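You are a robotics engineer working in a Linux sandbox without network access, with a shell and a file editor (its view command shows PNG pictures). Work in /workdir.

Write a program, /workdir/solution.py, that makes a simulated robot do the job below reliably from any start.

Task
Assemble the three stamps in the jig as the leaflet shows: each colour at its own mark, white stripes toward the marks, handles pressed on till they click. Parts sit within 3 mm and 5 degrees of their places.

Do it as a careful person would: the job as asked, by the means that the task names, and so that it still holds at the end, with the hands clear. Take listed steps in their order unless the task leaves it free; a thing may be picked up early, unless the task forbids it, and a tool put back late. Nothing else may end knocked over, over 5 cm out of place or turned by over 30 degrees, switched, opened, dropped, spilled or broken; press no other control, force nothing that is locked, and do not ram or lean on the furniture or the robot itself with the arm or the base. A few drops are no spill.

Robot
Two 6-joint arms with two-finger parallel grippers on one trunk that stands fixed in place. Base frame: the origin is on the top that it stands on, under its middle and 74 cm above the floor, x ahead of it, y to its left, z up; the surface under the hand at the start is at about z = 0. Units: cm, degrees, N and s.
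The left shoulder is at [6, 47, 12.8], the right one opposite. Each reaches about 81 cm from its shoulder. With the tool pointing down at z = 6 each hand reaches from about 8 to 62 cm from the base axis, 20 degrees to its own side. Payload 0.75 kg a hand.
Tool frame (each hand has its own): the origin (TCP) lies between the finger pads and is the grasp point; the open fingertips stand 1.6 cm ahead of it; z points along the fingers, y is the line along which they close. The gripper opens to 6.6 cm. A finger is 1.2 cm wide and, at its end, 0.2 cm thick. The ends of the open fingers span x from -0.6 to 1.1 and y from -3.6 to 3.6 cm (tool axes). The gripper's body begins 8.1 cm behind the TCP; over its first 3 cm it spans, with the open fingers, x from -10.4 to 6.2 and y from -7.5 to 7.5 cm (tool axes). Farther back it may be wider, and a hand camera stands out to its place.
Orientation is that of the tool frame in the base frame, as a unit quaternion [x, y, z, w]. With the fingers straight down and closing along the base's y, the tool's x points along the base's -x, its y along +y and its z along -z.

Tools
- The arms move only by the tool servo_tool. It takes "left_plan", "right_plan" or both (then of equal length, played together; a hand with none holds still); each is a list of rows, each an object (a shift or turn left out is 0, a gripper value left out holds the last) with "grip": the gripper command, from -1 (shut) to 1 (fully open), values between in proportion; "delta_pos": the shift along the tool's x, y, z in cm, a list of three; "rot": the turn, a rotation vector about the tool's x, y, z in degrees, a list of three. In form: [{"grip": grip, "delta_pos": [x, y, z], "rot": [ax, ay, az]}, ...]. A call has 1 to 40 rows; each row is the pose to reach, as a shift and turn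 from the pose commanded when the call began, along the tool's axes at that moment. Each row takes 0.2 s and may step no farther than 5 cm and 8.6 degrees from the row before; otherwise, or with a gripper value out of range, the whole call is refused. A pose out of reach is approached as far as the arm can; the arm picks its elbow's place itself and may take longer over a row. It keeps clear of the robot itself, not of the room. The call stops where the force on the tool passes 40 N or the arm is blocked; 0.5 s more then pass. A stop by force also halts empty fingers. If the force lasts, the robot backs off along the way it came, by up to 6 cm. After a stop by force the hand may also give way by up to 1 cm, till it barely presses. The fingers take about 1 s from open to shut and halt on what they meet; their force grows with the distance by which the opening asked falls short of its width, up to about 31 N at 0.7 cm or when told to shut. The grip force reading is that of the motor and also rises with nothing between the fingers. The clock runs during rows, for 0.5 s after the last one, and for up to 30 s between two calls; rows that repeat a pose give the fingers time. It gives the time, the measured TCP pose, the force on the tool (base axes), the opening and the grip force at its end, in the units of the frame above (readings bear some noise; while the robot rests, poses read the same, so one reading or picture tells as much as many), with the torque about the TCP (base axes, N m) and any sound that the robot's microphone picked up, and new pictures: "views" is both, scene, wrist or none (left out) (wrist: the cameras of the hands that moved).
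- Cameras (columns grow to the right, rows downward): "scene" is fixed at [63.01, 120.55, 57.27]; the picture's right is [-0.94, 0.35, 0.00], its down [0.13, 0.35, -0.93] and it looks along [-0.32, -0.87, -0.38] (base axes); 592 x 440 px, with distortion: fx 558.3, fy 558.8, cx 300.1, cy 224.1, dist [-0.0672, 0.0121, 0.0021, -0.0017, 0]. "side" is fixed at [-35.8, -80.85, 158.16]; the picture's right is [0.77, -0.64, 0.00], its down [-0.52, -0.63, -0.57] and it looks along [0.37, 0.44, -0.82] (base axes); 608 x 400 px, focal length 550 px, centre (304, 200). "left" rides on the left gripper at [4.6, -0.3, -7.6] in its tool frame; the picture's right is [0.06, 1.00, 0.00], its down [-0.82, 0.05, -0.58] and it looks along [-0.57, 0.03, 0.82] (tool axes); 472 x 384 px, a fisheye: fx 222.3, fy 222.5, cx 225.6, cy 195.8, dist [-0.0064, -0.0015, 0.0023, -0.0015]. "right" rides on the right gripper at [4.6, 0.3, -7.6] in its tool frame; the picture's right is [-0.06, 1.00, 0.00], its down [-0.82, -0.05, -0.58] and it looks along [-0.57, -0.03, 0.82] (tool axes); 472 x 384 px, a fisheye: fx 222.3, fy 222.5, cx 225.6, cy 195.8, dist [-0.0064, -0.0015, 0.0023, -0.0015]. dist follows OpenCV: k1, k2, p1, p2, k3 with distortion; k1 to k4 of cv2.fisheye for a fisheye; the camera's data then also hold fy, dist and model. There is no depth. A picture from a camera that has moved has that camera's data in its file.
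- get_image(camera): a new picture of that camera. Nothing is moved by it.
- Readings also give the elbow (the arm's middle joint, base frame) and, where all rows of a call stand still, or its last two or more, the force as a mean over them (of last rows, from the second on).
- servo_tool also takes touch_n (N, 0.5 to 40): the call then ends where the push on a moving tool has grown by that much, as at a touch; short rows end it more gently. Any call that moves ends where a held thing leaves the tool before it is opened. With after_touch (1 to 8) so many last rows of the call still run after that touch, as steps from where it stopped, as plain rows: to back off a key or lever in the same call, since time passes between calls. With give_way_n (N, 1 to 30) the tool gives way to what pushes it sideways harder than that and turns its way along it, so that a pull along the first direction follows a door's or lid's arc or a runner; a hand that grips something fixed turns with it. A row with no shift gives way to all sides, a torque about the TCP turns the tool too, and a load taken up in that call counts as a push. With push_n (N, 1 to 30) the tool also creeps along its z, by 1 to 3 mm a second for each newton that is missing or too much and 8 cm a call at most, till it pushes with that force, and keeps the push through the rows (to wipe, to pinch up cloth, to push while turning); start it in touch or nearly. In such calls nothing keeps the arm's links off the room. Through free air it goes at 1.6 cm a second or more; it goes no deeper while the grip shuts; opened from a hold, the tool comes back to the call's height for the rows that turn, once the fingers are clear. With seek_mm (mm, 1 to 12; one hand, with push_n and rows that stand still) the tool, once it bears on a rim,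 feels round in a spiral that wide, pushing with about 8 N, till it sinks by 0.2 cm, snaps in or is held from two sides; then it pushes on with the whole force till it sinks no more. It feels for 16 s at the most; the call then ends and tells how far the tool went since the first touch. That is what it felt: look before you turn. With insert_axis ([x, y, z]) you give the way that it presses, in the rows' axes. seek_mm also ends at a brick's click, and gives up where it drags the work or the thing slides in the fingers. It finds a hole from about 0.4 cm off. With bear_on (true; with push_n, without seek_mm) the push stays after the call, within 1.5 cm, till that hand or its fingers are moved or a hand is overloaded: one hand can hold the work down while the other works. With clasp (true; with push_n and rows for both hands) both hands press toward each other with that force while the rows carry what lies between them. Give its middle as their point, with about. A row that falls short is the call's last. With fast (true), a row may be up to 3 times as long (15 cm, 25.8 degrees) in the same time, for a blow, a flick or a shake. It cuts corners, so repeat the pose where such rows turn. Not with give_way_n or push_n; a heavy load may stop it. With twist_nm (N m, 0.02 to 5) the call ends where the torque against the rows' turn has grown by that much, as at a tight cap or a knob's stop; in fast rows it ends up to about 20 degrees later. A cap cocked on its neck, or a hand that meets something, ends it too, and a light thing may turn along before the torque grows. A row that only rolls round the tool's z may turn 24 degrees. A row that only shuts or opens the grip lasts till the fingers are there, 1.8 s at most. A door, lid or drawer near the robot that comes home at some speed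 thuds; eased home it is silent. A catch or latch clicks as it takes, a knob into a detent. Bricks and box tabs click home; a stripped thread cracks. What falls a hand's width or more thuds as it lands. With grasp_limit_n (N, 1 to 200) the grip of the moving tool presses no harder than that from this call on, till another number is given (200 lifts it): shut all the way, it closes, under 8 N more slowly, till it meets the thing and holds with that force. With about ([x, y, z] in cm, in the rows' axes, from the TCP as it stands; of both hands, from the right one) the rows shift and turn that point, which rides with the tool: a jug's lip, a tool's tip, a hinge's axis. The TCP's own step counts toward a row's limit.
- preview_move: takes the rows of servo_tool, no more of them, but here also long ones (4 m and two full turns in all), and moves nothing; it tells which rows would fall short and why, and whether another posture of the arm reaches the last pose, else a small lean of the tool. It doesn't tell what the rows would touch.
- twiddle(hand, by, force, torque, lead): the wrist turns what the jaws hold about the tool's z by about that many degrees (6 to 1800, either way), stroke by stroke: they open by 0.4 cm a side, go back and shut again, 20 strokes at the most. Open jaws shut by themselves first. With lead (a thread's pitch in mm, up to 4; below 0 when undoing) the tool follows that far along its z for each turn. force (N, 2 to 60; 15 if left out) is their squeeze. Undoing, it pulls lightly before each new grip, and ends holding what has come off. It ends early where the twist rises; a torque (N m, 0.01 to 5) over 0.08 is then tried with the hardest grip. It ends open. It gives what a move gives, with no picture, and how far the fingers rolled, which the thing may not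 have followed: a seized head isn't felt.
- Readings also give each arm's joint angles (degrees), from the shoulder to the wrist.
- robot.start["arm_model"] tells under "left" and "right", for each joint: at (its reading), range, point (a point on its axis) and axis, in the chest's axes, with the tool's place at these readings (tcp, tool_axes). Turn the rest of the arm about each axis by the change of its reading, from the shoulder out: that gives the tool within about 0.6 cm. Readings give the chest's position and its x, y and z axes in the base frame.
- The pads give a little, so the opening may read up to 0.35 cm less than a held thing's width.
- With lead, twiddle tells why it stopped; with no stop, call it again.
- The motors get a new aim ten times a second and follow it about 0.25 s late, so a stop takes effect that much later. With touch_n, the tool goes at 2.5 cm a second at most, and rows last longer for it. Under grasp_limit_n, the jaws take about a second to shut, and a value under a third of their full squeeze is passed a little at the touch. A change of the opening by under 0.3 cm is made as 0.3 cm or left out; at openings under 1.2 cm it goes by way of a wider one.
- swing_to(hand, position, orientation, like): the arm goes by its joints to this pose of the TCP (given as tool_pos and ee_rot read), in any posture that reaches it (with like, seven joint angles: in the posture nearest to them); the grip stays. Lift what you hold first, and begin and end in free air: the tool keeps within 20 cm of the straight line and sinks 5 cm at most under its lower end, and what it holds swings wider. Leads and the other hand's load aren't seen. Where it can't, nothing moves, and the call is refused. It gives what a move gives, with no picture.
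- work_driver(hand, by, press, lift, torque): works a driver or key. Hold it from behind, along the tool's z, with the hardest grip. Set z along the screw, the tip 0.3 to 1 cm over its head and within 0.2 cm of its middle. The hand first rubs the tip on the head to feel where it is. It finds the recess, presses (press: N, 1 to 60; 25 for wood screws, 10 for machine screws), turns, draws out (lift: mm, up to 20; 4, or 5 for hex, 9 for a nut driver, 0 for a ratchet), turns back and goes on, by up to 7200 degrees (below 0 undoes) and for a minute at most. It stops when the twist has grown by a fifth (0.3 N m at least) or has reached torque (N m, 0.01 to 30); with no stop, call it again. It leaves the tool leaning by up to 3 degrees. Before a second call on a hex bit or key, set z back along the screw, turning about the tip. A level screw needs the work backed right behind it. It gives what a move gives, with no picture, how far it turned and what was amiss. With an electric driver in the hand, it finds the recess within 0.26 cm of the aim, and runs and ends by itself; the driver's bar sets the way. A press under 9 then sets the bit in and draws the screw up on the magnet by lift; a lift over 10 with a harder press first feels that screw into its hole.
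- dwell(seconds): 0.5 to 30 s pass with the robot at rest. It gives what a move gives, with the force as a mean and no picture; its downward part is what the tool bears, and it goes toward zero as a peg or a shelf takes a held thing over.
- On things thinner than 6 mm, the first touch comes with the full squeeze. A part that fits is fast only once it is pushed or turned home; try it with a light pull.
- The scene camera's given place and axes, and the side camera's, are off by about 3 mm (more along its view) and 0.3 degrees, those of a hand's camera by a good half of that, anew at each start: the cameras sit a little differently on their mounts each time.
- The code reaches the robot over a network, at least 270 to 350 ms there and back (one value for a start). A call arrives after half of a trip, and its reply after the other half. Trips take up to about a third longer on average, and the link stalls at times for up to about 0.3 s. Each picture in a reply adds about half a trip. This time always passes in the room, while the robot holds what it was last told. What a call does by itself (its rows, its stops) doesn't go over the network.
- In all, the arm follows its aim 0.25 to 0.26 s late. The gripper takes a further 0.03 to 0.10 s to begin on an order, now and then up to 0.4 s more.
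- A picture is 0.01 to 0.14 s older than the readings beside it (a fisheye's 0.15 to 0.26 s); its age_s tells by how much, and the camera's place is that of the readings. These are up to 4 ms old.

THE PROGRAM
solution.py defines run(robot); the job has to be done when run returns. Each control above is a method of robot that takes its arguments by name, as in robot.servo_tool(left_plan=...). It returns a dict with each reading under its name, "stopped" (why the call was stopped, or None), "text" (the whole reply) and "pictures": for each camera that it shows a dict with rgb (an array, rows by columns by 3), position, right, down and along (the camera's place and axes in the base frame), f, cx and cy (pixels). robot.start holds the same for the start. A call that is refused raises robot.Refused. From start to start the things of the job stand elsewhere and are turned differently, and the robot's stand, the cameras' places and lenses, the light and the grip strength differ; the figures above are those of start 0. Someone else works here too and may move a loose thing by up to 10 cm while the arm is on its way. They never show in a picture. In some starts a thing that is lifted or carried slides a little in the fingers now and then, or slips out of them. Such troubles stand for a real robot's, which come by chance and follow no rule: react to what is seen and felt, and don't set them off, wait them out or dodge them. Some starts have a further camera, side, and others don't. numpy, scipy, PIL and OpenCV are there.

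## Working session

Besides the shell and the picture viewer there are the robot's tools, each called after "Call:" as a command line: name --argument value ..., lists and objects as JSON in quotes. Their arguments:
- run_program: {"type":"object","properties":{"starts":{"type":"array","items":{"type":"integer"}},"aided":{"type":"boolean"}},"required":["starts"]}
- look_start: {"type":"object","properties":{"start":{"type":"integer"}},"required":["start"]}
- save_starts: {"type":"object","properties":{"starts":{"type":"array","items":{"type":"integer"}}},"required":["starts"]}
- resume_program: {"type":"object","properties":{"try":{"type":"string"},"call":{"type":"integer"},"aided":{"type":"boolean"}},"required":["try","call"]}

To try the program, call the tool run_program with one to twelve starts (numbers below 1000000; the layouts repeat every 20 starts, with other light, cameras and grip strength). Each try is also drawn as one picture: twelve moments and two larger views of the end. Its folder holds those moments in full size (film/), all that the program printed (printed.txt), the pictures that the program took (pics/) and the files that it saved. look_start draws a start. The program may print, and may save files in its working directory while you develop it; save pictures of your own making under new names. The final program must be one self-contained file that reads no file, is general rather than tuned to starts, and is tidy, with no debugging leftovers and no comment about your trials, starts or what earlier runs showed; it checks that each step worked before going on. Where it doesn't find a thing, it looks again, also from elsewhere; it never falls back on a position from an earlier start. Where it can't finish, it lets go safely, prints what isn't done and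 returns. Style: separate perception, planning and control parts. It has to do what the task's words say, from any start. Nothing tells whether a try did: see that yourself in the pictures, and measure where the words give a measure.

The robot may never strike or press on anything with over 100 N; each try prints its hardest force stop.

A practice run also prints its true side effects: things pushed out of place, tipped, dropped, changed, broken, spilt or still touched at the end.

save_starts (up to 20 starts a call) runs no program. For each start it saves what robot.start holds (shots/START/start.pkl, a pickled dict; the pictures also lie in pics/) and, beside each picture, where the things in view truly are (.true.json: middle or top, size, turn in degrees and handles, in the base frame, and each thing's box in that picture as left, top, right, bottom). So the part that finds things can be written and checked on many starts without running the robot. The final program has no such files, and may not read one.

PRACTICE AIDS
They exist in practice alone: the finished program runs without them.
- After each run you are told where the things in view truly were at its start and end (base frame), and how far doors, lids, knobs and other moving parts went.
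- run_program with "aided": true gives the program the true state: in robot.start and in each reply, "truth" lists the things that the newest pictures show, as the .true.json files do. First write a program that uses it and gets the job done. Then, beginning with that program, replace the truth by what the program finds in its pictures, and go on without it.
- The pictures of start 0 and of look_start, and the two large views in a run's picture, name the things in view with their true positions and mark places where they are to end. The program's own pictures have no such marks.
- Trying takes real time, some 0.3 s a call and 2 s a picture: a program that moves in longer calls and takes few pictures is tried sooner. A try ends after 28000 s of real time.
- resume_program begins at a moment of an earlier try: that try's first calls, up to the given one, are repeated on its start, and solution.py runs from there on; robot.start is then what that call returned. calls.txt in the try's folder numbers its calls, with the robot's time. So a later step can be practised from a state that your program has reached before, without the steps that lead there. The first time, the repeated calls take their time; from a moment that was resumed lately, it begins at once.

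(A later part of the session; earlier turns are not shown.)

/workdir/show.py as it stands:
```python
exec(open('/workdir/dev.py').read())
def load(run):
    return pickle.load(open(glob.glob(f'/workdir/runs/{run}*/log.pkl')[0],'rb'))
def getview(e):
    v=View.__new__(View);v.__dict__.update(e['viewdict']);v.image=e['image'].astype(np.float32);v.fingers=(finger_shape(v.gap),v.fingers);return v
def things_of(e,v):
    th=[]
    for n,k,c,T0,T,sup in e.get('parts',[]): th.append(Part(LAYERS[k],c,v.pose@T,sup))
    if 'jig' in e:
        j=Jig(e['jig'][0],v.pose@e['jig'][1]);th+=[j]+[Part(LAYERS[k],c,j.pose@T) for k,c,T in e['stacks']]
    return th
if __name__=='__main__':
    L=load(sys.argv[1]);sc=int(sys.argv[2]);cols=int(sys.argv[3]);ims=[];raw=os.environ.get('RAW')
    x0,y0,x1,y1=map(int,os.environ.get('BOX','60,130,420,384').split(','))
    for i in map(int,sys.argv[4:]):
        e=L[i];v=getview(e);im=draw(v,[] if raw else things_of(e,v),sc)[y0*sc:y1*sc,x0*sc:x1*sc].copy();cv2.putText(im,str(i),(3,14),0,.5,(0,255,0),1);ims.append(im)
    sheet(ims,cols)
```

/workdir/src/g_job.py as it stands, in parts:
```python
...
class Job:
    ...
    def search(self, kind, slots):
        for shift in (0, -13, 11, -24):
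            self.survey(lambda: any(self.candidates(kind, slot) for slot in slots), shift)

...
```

Call:
run_program --starts '[100,101,102,103,104,105]' --aided true

```text
start 100: the program ran to its end; ended at 3571 s after 1413 calls; force stops 13, the hardest at 47 N; side effects: none; picture: runs/015_start100/film.png
truly, at the start (base frame, cm): dust cover middle [25.3, 32.7, 1.4], turned -131.0 degrees; red die holder middle [49.5, 40.3, 2.7], turned -143.0 degrees; stamp housing middle [15.6, -21.9, 0.9], turned -144.0 degrees; dust cover middle [39.6, 19.8, 1.3], turned 172.0 degrees; blue die holder middle [38.3, 39.0, 2.7], turned -24.0 degrees; stamp housing middle [43.9, -41.3, 1.5], turned -146.0 degrees; dust cover middle [27.4, 19.9, 1.3], turned 77.0 degrees; green die holder middle [9.2, 26.2, 2.1], turned 50.0 degrees; stamp housing middle [44.2, -15.8, 1.5], turned 73.0 degrees; red stamp handle middle [42.3, -26.8, 1.7], turned 122.0 degrees; blue stamp handle middle [18.2, -29.1, 1.5], turned -158.0 degrees; green stamp handle middle [34.0, -25.7, 1.7], turned -94.0 degrees; stamp jig middle [34.0, 2.0, 1.0], turned -90.0 degrees; stamp leaflet middle [61.0, 2.0, 13.3], turned -90.0 degrees; handle board middle [35.0, -28.5, 0.3], turned -90.0 degrees; cover board middle [35.0, 32.5, 0.3], turned -90.0 degrees
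truly, at the end (base frame, cm): dust cover middle [34.9, 1.8, 2.2], turned -90.0 degrees; red die holder middle [49.5, 40.3, 2.7], turned -143.0 degrees; stamp housing middle [15.6, -21.9, 0.9], turned -144.0 degrees; dust cover middle [34.8, -6.3, 2.2], turned 90.0 degrees; blue die holder middle [38.3, 39.0, 2.7], turned -24.0 degrees; stamp housing middle [43.9, -41.3, 1.5], turned -146.0 degrees; dust cover middle [21.0, 0.8, 0.8], turned 89.0 degrees; green die holder middle [9.2, 26.2, 2.1], turned 50.0 degrees; stamp housing middle [44.2, -15.8, 1.5], turned 73.0 degrees; red stamp handle middle [42.3, -26.8, 1.7], turned 122.0 degrees; blue stamp handle middle [18.2, -29.1, 1.5], turned -158.0 degrees; green stamp handle middle [34.0, -25.7, 1.7], turned -94.0 degrees; cover board middle [35.0, 32.5, 0.3], turned -90.0 degrees; handle board middle [35.0, -28.5, 0.3], turned -90.0 degrees; printed yellow t-shirt middle [32.1, 56.3, 3.2], its own corners (two of the hem, then the upper outer ends) [[32.5, 48.4, 0.1], [31.7, 55.6, 0.1], [41.9, 61.2, 0.1], [24.4, 50.8, 0.1]], the middle of its top edge [34.3, 64.7, 0.5], 20% lying open; stamp jig middle [34.0, 1.8, 1.0], turned -90.0 degrees
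Trouble: the dust cover is not seated.
Trouble: stopped in row 10 (left hand): the force on the tool passed its limit at 47 N (the readings are from after the stop); the commanded pose is now the measured one.
Trouble: stopped in row 10 (left hand): the force on the tool passed its limit at 43 N (the readings are from after the stop); the commanded pose is now the measured one.
Trouble: the dust cover does not go in.
Trouble: stopped in row 9 (left hand): the force on the tool passed its limit at 42 N (the readings are from after the stop); the commanded pose is now the measured one.
Trouble: the dust cover is no longer under the hand.
Trouble: stopped in row 12 (left hand): the force on the tool passed its limit at 40 N (the readings are from after the stop); the commanded pose is now the measured one.
Trouble: stopped in row 7 (left hand): the force on the tool passed its limit at 44 N (the readings are from after the stop); the commanded pose is now the measured one.
Trouble: stopped in row 9 (left hand): the force on the tool passed its limit at 45 N (the readings are from after the stop); the commanded pose is now the measured one.
Trouble: stopped in row 11 (left hand): the force on the tool passed its limit at 41 N (the readings are from after the stop); the commanded pose is now the measured one.
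Trouble: stopped in row 10 (left hand): the force on the tool passed its limit at 41 N (the readings are from after the stop); the commanded pose is now the measured one.
Trouble: the part left the fingers.
Trouble: stopped in row 11 (left hand): the force on the tool passed its limit at 42 N (the readings are from after the stop); the commanded pose is now the measured one.
Trouble: stopped in row 11 (left hand): the force on the tool passed its limit at 41 N (the readings are from after the stop); the commanded pose is now the measured one.
Trouble: stopped in row 7 (left hand): the force on the tool passed its limit at 43 N (the readings are from after the stop); the commanded pose is now the measured one.
Trouble: stopped in row 10 (left hand): the force on the tool passed its limit at 41 N (the readings are from after the stop); the commanded pose is now the measured one.
Trouble: stopped in row 10 (left hand): the force on the tool passed its limit at 40 N (the readings are from after the stop); the commanded pose is now the measured one.
[1, 0, 0] set()
calls 1413 pics 361 cpu 106

start 101: the program ran to its end; ended at 1290 s after 572 calls; force stops 0; side effects: none; picture: runs/015_start101/film.png
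truly, at the start (base frame, cm): dust cover middle [13.5, 12.8, 0.8], turned -109.0 degrees; red die holder middle [43.3, 30.3, 2.7], turned 50.0 degrees; stamp housing middle [23.0, -36.9, 1.5], turned -70.0 degrees; dust cover middle [41.8, 12.0, 1.4], turned -9.0 degrees; blue die holder middle [51.5, 35.2, 2.3], turned -67.0 degrees; stamp housing middle [42.9, -44.5, 1.5], turned 86.0 degrees; dust cover middle [34.2, 9.8, 1.3], turned 9.0 degrees; green die holder middle [17.9, 20.5, 2.4], turned -158.0 degrees; stamp housing middle [35.2, -25.5, 1.4], turned -45.0 degrees; red stamp handle middle [51.1, -41.3, 1.5], turned -122.0 degrees; blue stamp handle middle [29.9, -51.7, 1.6], turned 13.0 degrees; green stamp handle middle [31.5, -40.5, 1.7], turned 28.0 degrees; stamp jig middle [34.0, -8.0, 1.0], turned -90.0 degrees; cover board middle [35.0, 22.5, 0.3], turned -90.0 degrees; stamp leaflet middle [61.0, -8.0, 13.3], turned -90.0 degrees; handle board middle [35.0, -38.5, 0.3], turned -90.0 degrees
truly, at the end (base frame, cm): dust cover middle [34.7, 0.3, 2.2], turned 90.0 degrees; red die holder middle [34.7, 0.3, 3.7], turned -90.0 degrees; stamp housing middle [34.7, -16.3, 3.8], turned -90.0 degrees; dust cover middle [34.7, -16.3, 2.2], turned 90.0 degrees; blue die holder middle [34.8, -8.1, 3.7], turned -90.0 degrees; stamp housing middle [34.7, -8.1, 3.8], turned 90.0 degrees; dust cover middle [34.7, -8.1, 2.2], turned 90.0 degrees; green die holder middle [34.7, -16.3, 3.7], turned -90.0 degrees; stamp housing middle [34.7, 0.3, 3.8], turned -90.0 degrees; red stamp handle middle [34.7, 0.3, 5.8], turned -90.0 degrees; blue stamp handle middle [34.8, -8.1, 5.8], turned -90.0 degrees; green stamp handle middle [34.7, -16.3, 5.8], turned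 -90.0 degrees; cover board middle [35.0, 22.5, 0.3], turned -90.0 degrees; handle board middle [35.0, -38.5, 0.3], turned -90.0 degrees; printed yellow t-shirt middle [32.1, 46.3, 3.2], its own corners (two of the hem, then the upper outer ends) [[32.5, 38.4, 0.1], [31.7, 45.6, 0.1], [41.9, 51.2, 0.1], [24.4, 40.8, 0.1]], the middle of its top edge [34.3, 54.7, 0.5], 20% lying open; stamp jig middle [34.0, -8.0, 1.0], turned -90.0 degrees
[4, 4, 4] {0, 1, 2}
calls 572 pics 149 cpu 41

start 102: the program ran to its end; ended at 1479 s after 672 calls; force stops 0; side effects: none; picture: runs/015_start102/film.png
truly, at the start (base frame, cm): dust cover middle [24.3, 25.7, 1.4], turned -91.0 degrees; red die holder middle [35.4, 34.1, 2.7], turned -144.0 degrees; stamp housing middle [20.5, -23.8, 1.5], turned 46.0 degrees; dust cover middle [30.6, 25.7, 1.4], turned 139.0 degrees; blue die holder middle [47.0, 38.3, 2.7], turned 164.0 degrees; stamp housing middle [45.8, -16.8, 1.5], turned 59.0 degrees; dust cover middle [41.5, 20.0, 1.4], turned 6.0 degrees; green die holder middle [16.5, 23.0, 2.4], turned 13.0 degrees; stamp housing middle [31.1, -33.5, 1.5], turned -103.0 degrees; red stamp handle middle [41.2, -36.9, 1.7], turned -169.0 degrees; blue stamp handle middle [23.5, -31.6, 1.7], turned 0.0 degrees; green stamp handle middle [28.5, -20.9, 1.7], turned 75.0 degrees; stamp jig middle [34.0, 2.0, 1.0], turned -90.0 degrees; cover board middle [33.9, 31.1, 0.3], turned -91.0 degrees; stamp leaflet middle [61.1, -9.0, 13.3], turned -90.0 degrees; handle board middle [35.0, -28.5, 0.3], turned -90.0 degrees
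truly, at the end (base frame, cm): dust cover middle [34.7, 2.1, 2.2], turned 90.0 degrees; red die holder middle [34.7, 10.3, 3.7], turned -90.0 degrees; stamp housing middle [34.7, 10.3, 3.8], turned 90.0 degrees; dust cover middle [34.7, 10.3, 2.2], turned 90.0 degrees; blue die holder middle [34.7, 2.1, 3.7], turned -90.0 degrees; stamp housing middle [34.6, 2.1, 3.8], turned 90.0 degrees; dust cover middle [34.7, -6.2, 2.2], turned 90.0 degrees; green die holder middle [34.7, -6.3, 3.7], turned -90.0 degrees; stamp housing middle [34.6, -6.3, 3.8], turned 90.0 degrees; red stamp handle middle [34.7, 10.3, 5.8], turned -90.0 degrees; blue stamp handle middle [34.7, 2.1, 5.8], turned -89.0 degrees; green stamp handle middle [34.7, -6.3, 5.8], turned -90.0 degrees; cover board middle [33.9, 31.1, 0.3], turned -91.0 degrees; handle board middle [35.0, -28.5, 0.3], turned -90.0 degrees; printed yellow t-shirt middle [32.1, 56.3, 3.2], its own corners (two of the hem, then the upper outer ends) [[32.5, 48.4, 0.1], [31.7, 55.6, 0.1], [41.9, 61.2, 0.1], [24.4, 50.8, 0.1]], the middle of its top edge [34.3, 64.7, 0.5], 20% lying open; stamp jig middle [34.0, 2.0, 1.0], turned -90.0 degrees
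[4, 4, 4] {0, 1, 2}
calls 672 pics 173 cpu 53

start 103: the program ran to its end; ended at 1332 s after 580 calls; force stops 0; side effects: none; picture: runs/015_start103/film.png
truly, at the start (base frame, cm): dust cover middle [7.7, 18.5, 0.8], turned -40.0 degrees; red die holder middle [38.0, 21.1, 2.7], turned -158.0 degrees; stamp housing middle [26.8, -27.6, 1.5], turned 7.0 degrees; dust cover middle [35.5, 11.9, 1.4], turned -133.0 degrees; blue die holder middle [28.8, 19.3, 2.7], turned -80.0 degrees; stamp housing middle [35.8, -31.4, 1.5], turned 45.0 degrees; dust cover middle [45.9, 19.9, 1.4], turned -109.0 degrees; green die holder middle [16.0, 31.8, 2.1], turned -70.0 degrees; stamp housing middle [34.2, -40.1, 1.5], turned -129.0 degrees; red stamp handle middle [50.8, -50.7, 1.4], turned 177.0 degrees; blue stamp handle middle [21.1, -46.9, 1.7], turned 172.0 degrees; green stamp handle middle [33.4, -48.5, 1.7], turned 21.0 degrees; cover board middle [35.0, 22.5, 0.3], turned -90.0 degrees; stamp jig middle [34.0, -8.0, 1.0], turned -90.0 degrees; stamp leaflet middle [61.0, -8.0, 13.3], turned -90.0 degrees; handle board middle [33.6, -39.1, 0.3], turned -93.0 degrees
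truly, at the end (base frame, cm): dust cover middle [34.7, -16.3, 2.2], turned 90.0 degrees; red die holder middle [34.8, 0.1, 3.7], turned -90.0 degrees; stamp housing middle [34.7, -16.3, 3.8], turned 90.0 degrees; dust cover middle [34.7, -8.1, 2.2], turned -90.0 degrees; blue die holder middle [34.7, -8.1, 3.7], turned -90.0 degrees; stamp housing middle [34.7, 0.1, 3.8], turned -90.0 degrees; dust cover middle [34.7, 0.1, 2.2], turned -90.0 degrees; green die holder middle [34.7, -16.3, 3.7], turned -90.0 degrees; stamp housing middle [34.6, -8.1, 3.8], turned 90.0 degrees; red stamp handle middle [34.8, 0.1, 5.8], turned -90.0 degrees; blue stamp handle middle [34.7, -8.1, 5.8], turned -90.0 degrees; green stamp handle middle [34.7, -16.3, 5.8], turned -90.0 degrees; cover board middle [35.0, 22.5, 0.3], turned -90.0 degrees; handle board middle [33.6, -39.1, 0.3], turned -93.0 degrees; printed yellow t-shirt middle [32.1, 46.3, 3.2], its own corners (two of the hem, then the upper outer ends) [[32.5, 38.4, 0.1], [31.7, 45.6, 0.1], [41.9, 51.2, 0.1], [24.4, 40.8, 0.1]], the middle of its top edge [34.3, 54.7, 0.5], 20% lying open; stamp jig middle [34.0, -8.0, 1.0], turned -90.0 degrees
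[4, 4, 4] {0, 1, 2}
calls 580 pics 149 cpu 42

start 104: the program ran to its end; ended at 1549 s after 695 calls; force stops 0; side effects: none; picture: runs/015_start104/film.png
truly, at the start (base frame, cm): dust cover middle [20.0, 24.7, 1.4], turned -14.0 degrees; red die holder middle [39.6, 27.8, 2.7], turned -177.0 degrees; stamp housing middle [22.2, -28.1, 1.5], turned 165.0 degrees; dust cover middle [28.4, 14.2, 1.4], turned 157.0 degrees; blue die holder middle [49.1, 30.4, 2.7], turned -119.0 degrees; stamp housing middle [34.6, -22.3, 1.5], turned -144.0 degrees; dust cover middle [29.3, 23.2, 1.4], turned 130.0 degrees; green die holder middle [23.9, 34.0, 2.7], turned 25.0 degrees; stamp housing middle [41.6, -31.0, 1.5], turned 149.0 degrees; red stamp handle middle [50.6, -40.3, 1.6], turned -104.0 degrees; blue stamp handle middle [28.6, -37.4, 1.7], turned -25.0 degrees; green stamp handle middle [43.6, -43.3, 1.7], turned 82.0 degrees; stamp jig middle [34.0, -3.0, 1.0], turned -90.0 degrees; cover board middle [34.8, 24.7, 0.3], turned -90.0 degrees; stamp leaflet middle [61.0, -3.0, 13.3], turned -90.0 degrees; handle board middle [35.0, -33.5, 0.3], turned -90.0 degrees
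truly, at the end (base frame, cm): dust cover middle [34.7, 5.3, 2.2], turned -90.0 degrees; red die holder middle [34.7, 5.3, 3.7], turned -90.0 degrees; stamp housing middle [34.7, -11.3, 3.8], turned -90.0 degrees; dust cover middle [34.7, -3.1, 2.2], turned -90.0 degrees; blue die holder middle [34.7, -3.1, 3.7], turned -90.0 degrees; stamp housing middle [34.6, -3.1, 3.8], turned -90.0 degrees; dust cover middle [34.7, -11.2, 2.2], turned -90.0 degrees; green die holder middle [34.7, -11.3, 3.7], turned -90.0 degrees; stamp housing middle [34.6, 5.3, 3.8], turned -90.0 degrees; red stamp handle middle [34.7, 5.3, 5.8], turned -90.0 degrees; blue stamp handle middle [34.7, -3.1, 5.8], turned -90.0 degrees; green stamp handle middle [34.7, -11.3, 5.8], turned -90.0 degrees; handle board middle [35.0, -33.5, 0.3], turned -90.0 degrees; cover board middle [34.8, 24.7, 0.3], turned -90.0 degrees; printed yellow t-shirt middle [32.1, 51.3, 3.2], its own corners (two of the hem, then the upper outer ends) [[32.5, 43.4, 0.1], [31.7, 50.6, 0.1], [41.9, 56.2, 0.1], [24.4, 45.8, 0.1]], the middle of its top edge [34.3, 59.7, 0.5], 20% lying open; stamp jig middle [34.0, -3.0, 1.0], turned -90.0 degrees
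Trouble: the green handle does not go in.
[4, 4, 4] {0, 1, 2}
calls 695 pics 180 cpu 51

start 105: the program ran to its end; ended at 1313 s after 611 calls; force stops 0; side effects: none; picture: runs/015_start105/film.png
truly, at the start (base frame, cm): dust cover middle [6.1, 22.9, 0.8], turned 53.0 degrees; red die holder middle [30.8, 30.5, 2.7], turned -147.0 degrees; stamp housing middle [22.2, -31.3, 1.5], turned 38.0 degrees; dust cover middle [31.4, 14.3, 1.2], turned 102.0 degrees; blue die holder middle [35.4, 24.3, 2.7], turned 20.0 degrees; stamp housing middle [31.3, -46.5, 1.4], turned -129.0 degrees; dust cover middle [42.5, 25.9, 1.4], turned -169.0 degrees; green die holder middle [19.1, 34.2, 2.5], turned 102.0 degrees; stamp housing middle [30.7, -22.5, 1.5], turned 147.0 degrees; red stamp handle middle [51.0, -35.7, 1.6], turned 47.0 degrees; blue stamp handle middle [22.8, -42.9, 1.7], turned 101.0 degrees; green stamp handle middle [40.7, -40.7, 1.7], turned -23.0 degrees; stamp jig middle [34.0, -3.0, 1.0], turned -90.0 degrees; cover board middle [35.0, 27.5, 0.3], turned -90.0 degrees; stamp leaflet middle [61.4, -3.4, 13.3], turned -90.0 degrees; handle board middle [35.0, -33.5, 0.3], turned -90.0 degrees
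truly, at the end (base frame, cm): dust cover middle [34.7, 5.3, 2.2], turned -90.0 degrees; red die holder middle [34.7, 5.3, 3.7], turned -90.0 degrees; stamp housing middle [34.7, -11.3, 3.8], turned 89.0 degrees; dust cover middle [34.7, -11.3, 2.2], turned -90.0 degrees; blue die holder middle [34.7, -3.1, 3.7], turned -90.0 degrees; stamp housing middle [34.6, 5.3, 3.8], turned -90.0 degrees; dust cover middle [34.7, -3.1, 2.2], turned -90.0 degrees; green die holder middle [34.7, -11.3, 3.7], turned -90.0 degrees; stamp housing middle [34.6, -3.1, 3.8], turned -90.0 degrees; red stamp handle middle [34.7, 5.3, 5.8], turned -90.0 degrees; blue stamp handle middle [34.7, -3.1, 5.8], turned -91.0 degrees; green stamp handle middle [34.7, -11.3, 5.8], turned -90.0 degrees; cover board middle [35.0, 27.5, 0.3], turned -90.0 degrees; handle board middle [35.0, -33.5, 0.3], turned -90.0 degrees; printed yellow t-shirt middle [32.1, 51.3, 3.2], its own corners (two of the hem, then the upper outer ends) [[32.5, 43.4, 0.1], [31.7, 50.6, 0.1], [41.9, 56.2, 0.1], [24.4, 45.8, 0.1]], the middle of its top edge [34.3, 59.7, 0.5], 20% lying open; stamp jig middle [34.0, -3.0, 1.0], turned -90.0 degrees
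[4, 4, 4] {0, 1, 2}
calls 611 pics 157 cpu 44
```

```bash
cd /workdir; grep -v "misfit" runs/015_start100/notes.txt | cut -c1-150 | sed -n '1,/c13[0-9] /p' | awk 'NR>0' | grep -v "TRUTH.*handle" | tail -55; grep -h "press\|loose\|jig" runs/015_start10[1-5]/notes.txt | grep -v TRUTH | cut -c1-200
```

```text
c43 p13       TRUTH [[dust cove [38.10 3.10 7.90] -91.00 1]]
c43 p13 held [-0.24 0.01 -2.32 0.03 -1.20 -0.05] 0.74
c45 p14       TRUTH [[dust cove [34.70 2.30 2.80] -90.00 1]]
c45 p14 held [-0.26 0.01 -2.28 0.04 -1.47 -0.04] 0.40
c49 p15       TRUTH [[dust cove [34.80 2.00 3.00] -90.00 1]]
c49 p15 held [-0.25 0.02 -2.36 0.03 -1.32 -0.07] 0.51
c51 p16       TRUTH [[dust cove [34.80 1.90 2.40] -90.00 1]]
c51 p16 held [-0.24 0.04 -2.35 0.02 -1.39 -0.08] 0.42
c51 p16 sunk -0.22 [0.05 -0.03 0.26 -0.54 -0.18 0.00] [0.50 -0.20 4.00]
c53 p17       TRUTH [[dust cove [34.80 2.00 2.20] -90.00 1]]
c53 p17 held [-0.23 0.04 -2.37 0.01 -1.56 -0.09] 0.44
c53 p17 in [0.06 -0.03 -0.01 -0.63 -0.35 0.02] [1.20 -1.90 7.80]
c57 p18       TRUTH [[dust cove [34.80 2.00 2.20] -90.00 0]]
c57 p18 seat [0.02 0.08 -0.36 -0.10 1.61 0.44] 0.76
c57 p18 TROUBLE the dust cover is not seated [37.08 1.52 7.50]
c63 p19       TRUTH [[dust cove [34.80 2.00 2.20] -90.00 0]]
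c66 p20       TRUTH [[dust cove [27.40 19.90 1.30] 77.00 11]]
c66 p20 take dust cover 1 left 0 True 0.35 [27.17 19.24 0.58] 8.78
c69 p21       TRUTH [[dust cove [27.40 19.90 1.30] 77.00 11]]
c72 p22       TRUTH [[dust cove [27.40 19.90 1.30] 77.00 11]]
c73 p22 at grasp [0.09 -0.20 0.07 0.72 0.18 0.22] 0.86
c78 p23       TRUTH [[dust cove [34.80 2.00 2.20] -90.00 0] [dust cove [37.20 2.30 7.90] -90.00 2]]
c78 p23 held [-0.47 0.00 -2.32 -0.02 -0.51 0.08] 0.55
c80 p24       TRUTH [[dust cove [34.90 1.90 2.20] -90.00 1] [dust cove [35.20 2.10 3.70] -89.00 1]]
c80 p24 held [-0.44 0.01 -2.38 -0.04 -0.12 0.12] 0.66
c85 p25       TRUTH [[dust cove [34.90 1.90 2.10] -90.00 1] [dust cove [34.80 2.10 3.60] -90.00 1]]
c85 p25 held [-0.45 0.01 -2.39 -0.07 0.08 0.18] 0.63
c87 p26       TRUTH [[dust cove [34.90 1.90 2.10] -90.00 0] [dust cove [35.00 1.70 3.60] -89.00 0]]
c87 p26 held [-0.43 0.02 -2.36 -0.01 -0.15 0.10] 0.63
c87 p26 sunk 0.96 [0.27 -0.32 1.44 -1.42 -1.05 0.33] [1.20 -2.10 24.90]
c90 p27       TRUTH [[dust cove [34.80 2.00 2.20] -90.00 0] [dust cove [34.50 2.00 4.10] -90.00 2]]
c90 p27 held [-0.43 0.04 -2.36 0.04 -0.27 -0.02] 0.67
c95 p28       TRUTH [[dust cove [34.90 1.90 2.10] -90.00 1] [dust cove [34.90 1.90 3.60] -90.00 1]]
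c95 p28 held [-0.42 0.05 -2.36 0.08 -0.76 -0.07] 0.64
c100 p29       TRUTH [[dust cove [34.90 1.90 2.10] -90.00 1] [dust cove [35.10 2.00 3.60] -89.00 1]]
c100 p29 held [-0.42 0.05 -2.35 0.10 -0.97 -0.12] 0.63
c105 p30       TRUTH [[dust cove [34.90 1.90 2.10] -90.00 0] [dust cove [35.00 2.00 3.60] -90.00 0]]
c105 p30 held [-0.42 0.05 -2.31 0.10 -1.92 -0.11] 0.61
c107 p31       TRUTH [[dust cove [34.90 1.90 2.10] -90.00 0] [dust cove [35.10 1.70 3.60] -89.00 0]]
c107 p31 held [-0.39 0.05 -2.33 0.15 -1.75 -0.17] 0.66
c107 p31 sunk 0.92 [0.36 -0.29 1.40 -1.30 -1.74 0.04] [1.60 -0.60 34.30]
c110 p32       TRUTH [[dust cove [34.80 1.90 2.10] -90.00 1] [dust cove [34.40 2.10 3.60] -89.00 3]]
c110 p32 held [-0.39 0.03 -2.47 0.10 -1.34 0.02] 0.69
c115 p33       TRUTH [[dust cove [34.80 1.90 2.10] -90.00 0] [dust cove [34.80 1.90 3.60] -90.00 0]]
c115 p33 held [-0.39 0.04 -2.29 0.11 -2.55 0.02] 0.67
c120 p34       TRUTH [[dust cove [34.90 1.90 2.10] -90.00 0] [dust cove [34.90 1.90 3.60] -90.00 0]]
c120 p34 held [-0.39 0.05 -2.26 0.06 -3.13 0.07] 0.62
c122 p35       TRUTH [[dust cove [34.90 1.90 2.10] -90.00 0] [dust cove [34.80 1.90 3.60] -90.00 0]]
c122 p35 held [-0.40 0.06 -2.21 0.03 -3.59 0.10] 0.63
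c124 p36       TRUTH [[dust cove [34.90 1.90 2.10] -90.00 0] [dust cove [34.90 1.60 3.60] -89.00 0]]
c124 p36 held [-0.39 0.07 -2.17 0.12 -3.86 -0.07] 0.64
c124 p36 sunk 0.95 [0.18 -0.41 1.43 -1.46 -1.67 0.38] [2.10 -0.70 40.00]
c127 p37       TRUTH [[dust cove [34.80 1.90 2.10] -90.00 1] [dust cove [34.60 1.90 3.60] -89.00 1]]
c127 p37 held [-0.41 0.07 -2.26 0.07 -3.83 0.11] 0.65
c132 p38       TRUTH [[dust cove [34.90 1.90 2.10] -90.00 0] [dust cove [34.90 1.90 3.60] -89.00 0]]
c28 p9 loose [] 12
c449 p123 press 25 [35.23 -8.06 8.36] [-4.50 -7.90 15.60] [snap]
c490 p133 press 20 [35.32 -16.26 8.41] [2.60 2.20 24.70] [snap]
c567 p148 press 35 [34.79 0.24 8.40] [5.80 -8.00 19.50] [snap]
c28 p9 loose [] 11
c510 p141 press 15 [35.64 -6.59 8.35] [7.00 7.50 18.40] [snap]
c584 p155 press 45 [34.93 2.56 8.85] [-6.40 10.30 20.70] [snap]
c667 p172 press 25 [34.93 10.36 8.80] [0.80 1.30 21.80] [snap]
c28 p9 loose [] 12
c458 p123 press 15 [35.22 -16.44 8.50] [-1.60 -2.40 19.00] [snap]
c526 p137 press 35 [35.13 -8.48 8.50] [-1.20 -2.40 23.50] [snap]
c575 p148 press 35 [35.22 -0.37 8.54] [-6.20 -10.00 14.50] [snap]
c28 p9 loose [[housing [42.47 -31.37 0.90] 0.57]] 12
c497 p132 press 35 [34.79 -2.41 8.50] [3.40 4.10 21.10] [snap]
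c620 p165 press 15 [34.97 -10.66 8.47] [-3.80 -6.30 17.50] [snap]
c690 p179 press 30 [35.32 4.77 8.21] [4.20 -7.20 22.40] [snap]
c28 p9 loose [] 12
c468 p128 press 25 [35.31 -11.46 8.29] [-4.60 -6.40 18.30] [snap]
c538 p142 press 35 [35.08 -3.24 8.19] [3.10 4.50 24.00] [snap]
c606 p156 press 30 [34.92 4.92 8.52] [3.60 -4.50 19.50] [snap]
```

```bash
cd /workdir && ls -l --time-style=full-iso runs/015_*/notes.txt | awk '{print $7,$9}'; grep -n "take green handle" runs/015_start104/notes.txt; sed -n '/take green handle/,/TROUBLE/p' runs/015_start104/notes.txt | grep -v "misfit" | sed 's/\[dust cove[^]]*\][^]]*\]//' | cut -c1-190 | head -48; BOX=110,110,370,384 python show.py 015_start100 3 3 16 18 23
```

```text
04:19:40.883390966 runs/015_start100/notes.txt
03:30:27.387143082 runs/015_start101/notes.txt
03:34:31.023341164 runs/015_start102/notes.txt
03:32:24.437923264 runs/015_start103/notes.txt
03:36:26.956056926 runs/015_start104/notes.txt
03:31:08.441756307 runs/015_start105/notes.txt
328:c504 p133 take green handle 0 right 0 True 0.37 [43.63 -43.13 0.33] 2.29
398:c580 p155 take green handle 0 right 0 True 0.49 [20.89 -0.14 -0.06] 0.91
c504 p133 take green handle 0 right 0 True 0.37 [43.63 -43.13 0.33] 2.29
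c507 p134       TRUTH [[green sta [43.60 -43.30 1.70] 82.00 0]]
c510 p135       TRUTH [[green sta [43.60 -43.30 1.70] 82.00 0]]
c511 p135 at grasp [0.16 0.10 0.08 -0.47 -0.11 -0.57] 0.56
c517 p136       TRUTH [[stamp hou [34.60 -11.10 3.80] -90.00 0]  [green die [34.70 -11.10 3.80] -90.00 0] [green sta [36.70 -11.70 10.30] -90.00 1]]
c517 p136 held [-0.52 -0.02 -2.45 0.03 -0.49 -0.02] 0.73
c517 p136 stack housing [-0.02 -0.02 -0.00 0.00 -0.00 0.23] 0.75
c517 p136 stack green die holder [-0.02 -0.03 0.00 0.01 -0.01 0.26] 0.84
c519 p137       TRUTH [[stamp hou [34.60 -11.10 3.80] -90.00 0]  [green die [34.70 -11.10 3.80] -90.00 0] [green sta [34.60 -11.10 8.30] -90.00 1]]
c519 p137 held [-0.54 -0.02 -2.43 0.06 -0.21 -0.04] 0.74
c524 p138       TRUTH [[stamp hou [34.60 -11.10 3.80] -90.00 0]  [green die [34.70 -11.10 3.80] -90.00 0] [green sta [34.40 -11.10 7.00] -90.00 1]]
c524 p138 held [-0.55 -0.02 -2.43 0.06 -0.05 -0.04] 0.74
c526 p139       TRUTH [[stamp hou [34.60 -11.10 3.80] -90.00 0]  [green die [34.70 -11.10 3.80] -90.00 0] [green sta [34.60 -11.10 7.50] -90.00 2]]
c526 p139 held [-0.55 -0.02 -2.41 0.04 0.18 -0.03] 0.70
c528 p140       TRUTH [[stamp hou [34.80 -11.00 3.80] -89.00 0]  [green die [34.80 -11.10 3.70] -89.00 1] [green sta [34.70 -11.00 6.80] -90.00 2]]
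c528 p140 held [-0.56 -0.02 -2.41 0.04 0.22 -0.07] 0.71
c528 p140 sunk -0.05 [0.06 0.13 0.95 0.67 0.01 -0.26] [0.80 0.80 14.40]
c531 p141       TRUTH [[stamp hou [34.80 -11.10 3.80] -90.00 0]  [green die [34.80 -11.20 3.80] -90.00 0] [green sta [34.60 -11.20 8.40] -90.00 2]]
c531 p141 held [-0.55 -0.02 -2.42 0.02 0.22 -0.09] 0.68
c533 p142       TRUTH [[stamp hou [34.80 -11.10 3.80] -90.00 0]  [green die [34.80 -11.20 3.80] -90.00 0] [green sta [34.60 -11.10 7.20] -90.00 2]]
c533 p142 held [-0.56 -0.02 -2.41 -0.00 0.20 -0.08] 0.70
c535 p143       TRUTH [[stamp hou [34.80 -11.10 3.80] -90.00 0]  [green die [34.80 -11.10 3.70] -90.00 0] [green sta [34.70 -11.00 6.80] -90.00 2]]
c535 p143 held [-0.55 -0.03 -2.43 -0.02 0.03 -0.11] 0.75
c535 p143 sunk -0.05 [0.09 0.15 0.95 0.54 -0.30 -0.08] [-4.10 -5.80 8.40]
c538 p144       TRUTH [[stamp hou [34.80 -11.10 3.80] -90.00 0]  [green die [34.80 -11.20 3.80] -90.00 0] [green sta [34.60 -11.10 8.10] -90.00 1]]
c538 p144 held [-0.54 -0.02 -2.44 -0.01 -0.08 -0.12] 0.74
c540 p145       TRUTH [[stamp hou [34.80 -11.10 3.80] -90.00 0]  [green die [34.80 -11.20 3.80] -90.00 0] [green sta [34.50 -11.10 7.50] -89.00 1]]
c540 p145 held [-0.54 -0.02 -2.43 -0.02 -0.05 -0.12] 0.74
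c542 p146       TRUTH [[stamp hou [34.80 -11.10 3.80] -90.00 0]  [green die [34.90 -11.00 3.70] -90.00 1] [green sta [34.70 -10.90 6.80] -89.00 2]]
c542 p146 held [-0.55 -0.03 -2.43 -0.05 0.11 -0.12] 0.72
c542 p146 sunk -0.10 [0.13 0.17 0.90 0.67 -0.25 0.13] [3.00 3.60 14.20]
c545 p147       TRUTH [[stamp hou [34.80 -11.20 3.80] -90.00 0]  [green die [34.70 -11.30 3.80] -90.00 0] [green sta [34.40 -11.10 8.10] -90.00 1]]
c545 p147 held [-0.54 -0.02 -2.42 -0.06 0.01 -0.12] 0.72
c549 p148       TRUTH [[stamp hou [34.80 -11.20 3.80] -90.00 0]  [green die [34.70 -11.30 3.80] -90.00 0] [green sta [34.50 -11.10 7.30] -90.00 1]]
c549 p148 held [-0.55 -0.02 -2.42 -0.06 0.10 -0.11] 0.72
c551 p149       TRUTH [[stamp hou [34.80 -11.10 3.80] -90.00 0]  [green die [34.80 -11.10 3.70] -90.00 0] [green sta [34.70 -10.90 6.80] -90.00 2]]
c551 p149 held [-0.55 -0.02 -2.41 -0.07 0.24 -0.11] 0.70
c551 p149 sunk -0.05 [0.12 0.25 0.95 0.72 0.09 -0.04] [4.00 5.40 14.10]
c554 p150       TRUTH [[stamp hou [34.80 -11.20 3.80] -90.00 0]  [green die [34.80 -11.20 3.80] -90.00 0] [green sta [34.60 -11.10 8.20] -90.00 2]]
c554 p150 held [-0.54 -0.03 -2.44 -0.07 0.01 -0.13] 0.74
c558 p151       TRUTH [[stamp hou [34.80 -11.20 3.80] -90.00 0]  [green die [34.80 -11.20 3.80] -90.00 0] [green sta [34.60 -11.10 7.30] -90.00 2]]
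c558 p151 held [-0.55 -0.02 -2.42 -0.08 0.16 -0.14] 0.71
c560 p152       TRUTH [[stamp hou [34.80 -11.10 3.80] -90.00 0]  [green die [34.90 -11.10 3.70] -90.00 0] [green sta [34.60 -11.00 6.80] -90.00 2]]
c560 p152 held [-0.56 -0.03 -2.41 -0.09 0.32 -0.13] 0.71
c560 p152 sunk -0.04 [0.03 0.15 0.96 0.52 0.21 0.00] [3.90 4.80 11.90]
c561 p152 TROUBLE the green handle does not go in [34.63 -10.97 9.01]
c580 p155 take green handle 0 right 0 True 0.49 [20.89 -0.14 -0.06] 0.91
c583 p156       TRUTH [[green sta [21.30 -0.60 1.10] -88.00 0]]
```

View /workdir/v/a.png

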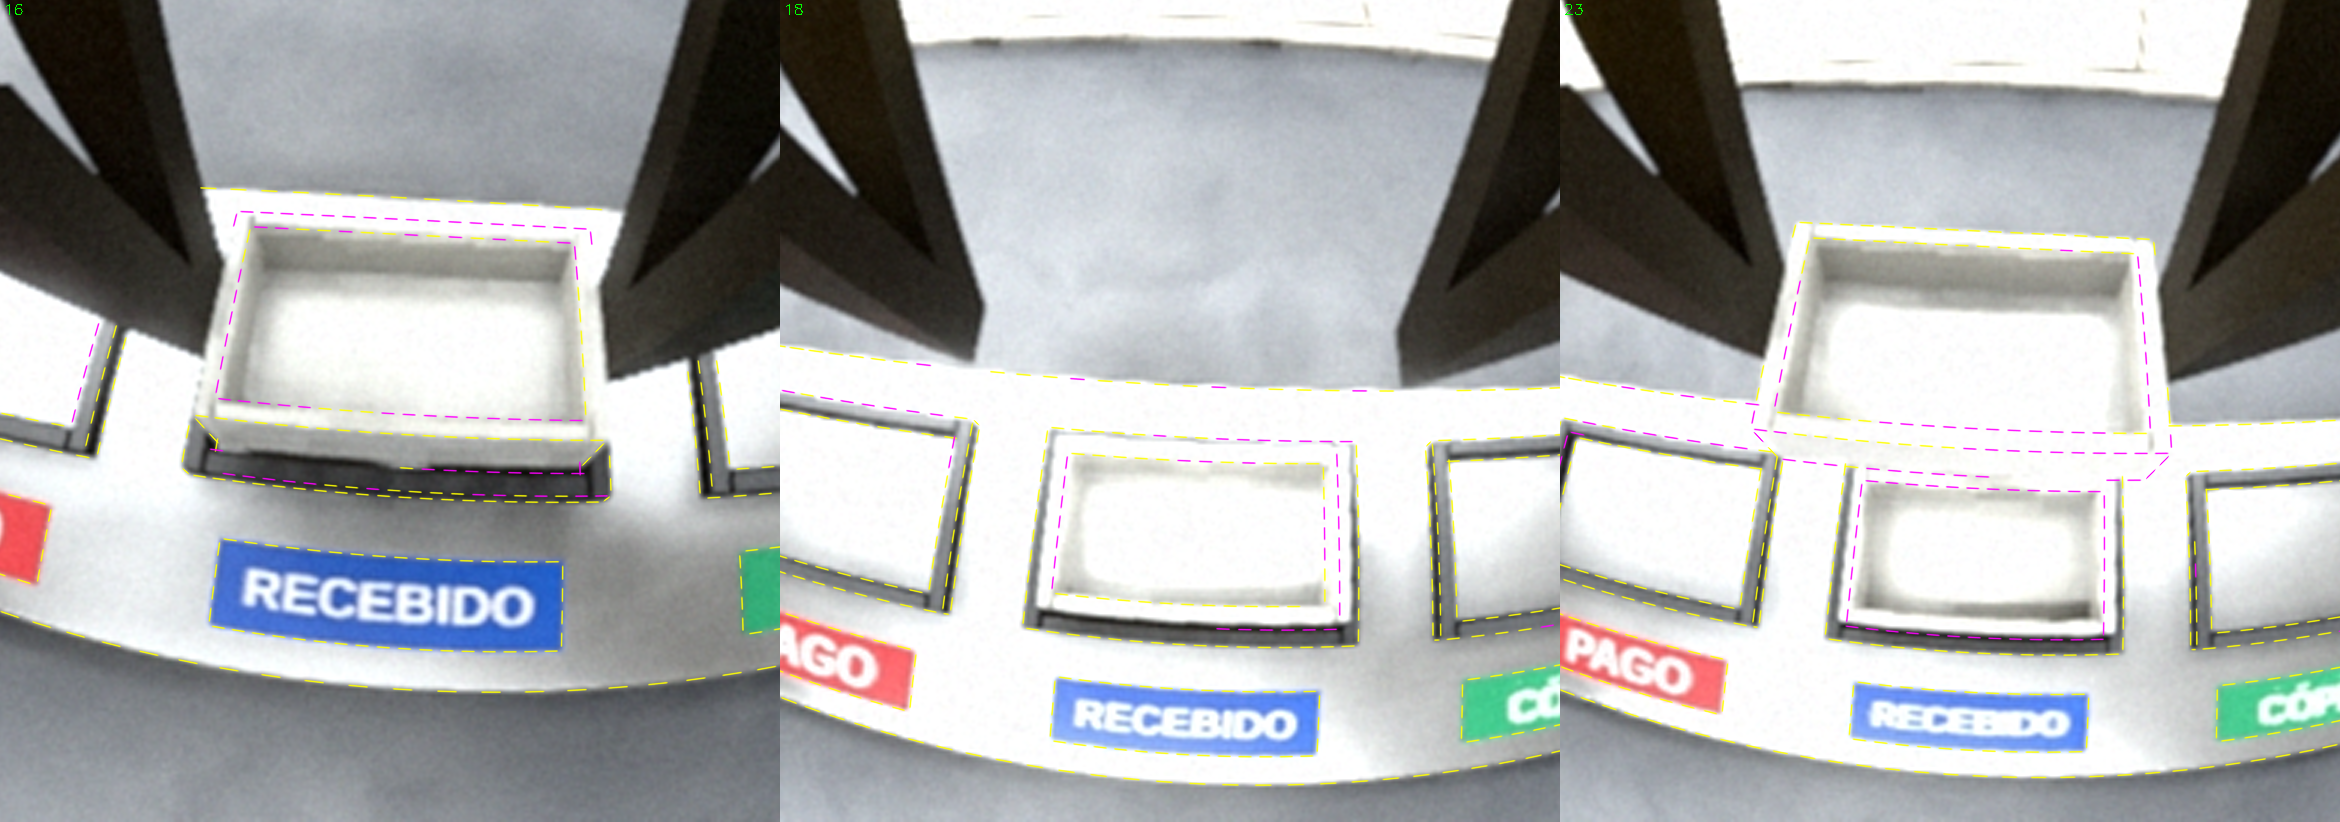

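```bash
cd /workdir && cat > st.py <<'E'
import glob,re,sys,numpy as np
np.set_printoptions(precision=2,suppress=True,linewidth=200)
D={}
def vec(l,i=0): return np.array(re.findall(r'\[([-\d. ]+)\]',l)[i].split(),float)
for f in sorted(sum([glob.glob(f'/workdir/runs/{a}*/notes.txt') for a in sys.argv[1:]],[])):
    kind=None;last=None;n=dict(take=0,sunk=0,stroke=0,staged=0);ev=[]
    for l in open(f):
        w=l.split()
        if len(w)<3: continue
        if w[2]=='take':
            kind=[k for k in('cover','die','housing','handle') if k in l][0];last=None;n['take']+=1;first=True
            n['staged']+='False' in l;side=re.search(r'(left|right) [13] ',l)
        if w[2]=='misfit': n['stroke']+=1
        if w[2]=='sunk': n['sunk']+=1;D.setdefault((kind,'sunk'),[]).append(np.r_[float(w[3]),vec(l)[:2]])
        if w[2] in('in','seat'): D.setdefault((kind,w[2]),[]).append(np.r_[vec(l),float(w[-1]) if w[2]=='seat' else vec(l,1)[2]])
        if w[2:4]==['at','grasp']: D.setdefault((kind,'grasp'),[]).append(np.r_[vec(l),float(w[-1])])
        if w[2]=='held':
            v=vec(l)
            if last is None and not side: D.setdefault((kind,'held'),[]).append(np.r_[v[:5],float(w[-1])])
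            if last is not None and (np.abs(v-last)[:3].max()>.15 or abs(v[4]-last[4])>3 and not side): ev.append(f'{w[0]} slid {kind} {(v-last)[:5]}')
            last=v
        if w[2] in('TROUBLE','Traceback') or 'thud' in l: ev.append(l.strip()[:110])
    print(f.split('/')[-2],n,*['\n    '+e for e in ev[:8]])
if len(sys.argv)>1 and not __import__('os').environ.get('Q'):
  for k in sorted(D,key=lambda k:k[::-1]):
    a=np.array(D[k]);print(k,len(a),'med',np.median(a,0),'sd',a.std(0),*(['min %.2f'%a[:,-1].min()] if k[1] in('seat','held','grasp') else []))
E
python st.py 015_start10[1-5]
```

```text
015_start101 {'take': 17, 'sunk': 13, 'stroke': 65, 'staged': 5} 
    c56 slid cover [ 0.04 -0.01 -0.25 -0.05  0.4 ] 
    c58 slid cover [ 0.02  0.03  0.26 -0.03 -2.4 ] 
    c177 slid cover [ 0.02  0.   -0.25 -0.02  1.78]
015_start102 {'take': 18, 'sunk': 14, 'stroke': 111, 'staged': 6}
015_start103 {'take': 18, 'sunk': 12, 'stroke': 62, 'staged': 6} 
    c72 slid cover [ 0.08  0.   -0.38  0.02  1.24] 
    c175 slid cover [ 0.09  0.01 -0.32  0.01  0.25] 
    c180 slid cover [ 0.01 -0.01  0.16  0.02 -1.55] 
    c184 slid cover [-0.08  0.   -0.21 -0.01  3.21]
015_start104 {'take': 19, 'sunk': 18, 'stroke': 100, 'staged': 6} 
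    c561 p152 TROUBLE the green handle does not go in [34.63 -10.97 9.01]
015_start105 {'take': 19, 'sunk': 12, 'stroke': 62, 'staged': 7} 
    c47 slid cover [-0.02 -0.01 -0.2   0.01  0.51] 
    c52 slid cover [  0.56   0.    -0.32  -0.07 -19.23] 
    c54 slid cover [-0.53 -0.   -0.13 -0.01 18.92]
('cover', 'grasp') 25 med [-0.02 -0.02  0.07 -0.02  0.04 -0.01  0.84] sd [0.09 0.1  0.09 0.22 0.22 0.31 0.04] min 0.76
('die', 'grasp') 24 med [ 0.01 -0.01  0.08  0.04  0.02 -0.09  0.9 ] sd [0.08 0.1  0.07 0.25 0.26 0.25 0.02] min 0.86
('handle', 'grasp') 23 med [-0.01  0.02  0.08 -0.07  0.05  0.01  0.81] sd [0.1  0.07 0.08 0.27 0.22 0.27 0.1 ] min 0.56
('housing', 'grasp') 19 med [-0.02  0.05  0.06  0.05 -0.03  0.01  0.83] sd [0.07 0.09 0.08 0.26 0.25 0.2  0.08] min 0.67
('cover', 'held') 23 med [-0.35  0.   -2.32 -0.02 -0.19  0.68] sd [0.08 0.01 0.09 0.47 0.49 0.06] min 0.54
('die', 'held') 21 med [-0.32  0.   -3.17  0.03  0.08  0.86] sd [0.1  0.01 0.2  0.4  0.38 0.04] min 0.80
('handle', 'held') 21 med [-0.37 -0.01 -2.46 -0.01 -0.04  0.76] sd [0.12 0.01 0.11 0.27 0.61 0.06] min 0.62
('housing', 'held') 19 med [-0.35 -0.01 -2.29 -0.03  0.4   0.78] sd [0.07 0.01 0.17 0.28 0.4  0.05] min 0.71
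('cover', 'in') 16 med [ 0.03  0.03  0.04 -0.03 -0.77  0.02 10.1 ] sd [0.05 0.12 0.17 0.52 1.33 0.17 3.05]
('die', 'in') 15 med [-0.03  0.06  0.02 -0.22 -0.43  0.01  6.3 ] sd [0.03 0.08 0.07 0.45 0.52 0.21 1.61]
('handle', 'in') 15 med [-0.02  0.04  0.08  0.15 -0.13 -0.01  7.  ] sd [0.05 0.06 0.09 0.45 0.49 0.17 2.35]
('housing', 'in') 15 med [-0.08  0.02 -0.03 -0.07 -0.3  -0.07  5.7 ] sd [0.02 0.07 0.07 0.33 0.48 0.18 1.71]
('cover', 'seat') 15 med [-0.03  0.   -0.04 -0.07  0.57 -0.03  0.87] sd [0.03 0.03 0.08 0.47 0.94 0.22 0.03] min 0.82
('die', 'seat') 15 med [ 0.    0.   -0.02 -0.28 -0.63  0.11  0.88] sd [0.03 0.07 0.03 0.41 0.43 0.25 0.04] min 0.78
('handle', 'seat') 15 med [-0.01  0.03  0.07 -0.03  1.08  0.    0.87] sd [0.05 0.04 0.04 0.17 0.47 0.2  0.02] min 0.84
('housing', 'seat') 15 med [-0.09  0.03 -0.1   0.04  0.52 -0.21  0.91] sd [0.04 0.05 0.05 0.35 0.37 0.39 0.05] min 0.81
('cover', 'sunk') 17 med [-0.42  0.02  0.  ] sd [0.17 0.04 0.11]
('die', 'sunk') 17 med [-0.57 -0.05 -0.01] sd [0.24 0.05 0.09]
('handle', 'sunk') 20 med [-0.48 -0.03  0.03] sd [0.25 0.07 0.08]
('housing', 'sunk') 15 med [-0.61 -0.03  0.02] sd [0.16 0.03 0.06]
```

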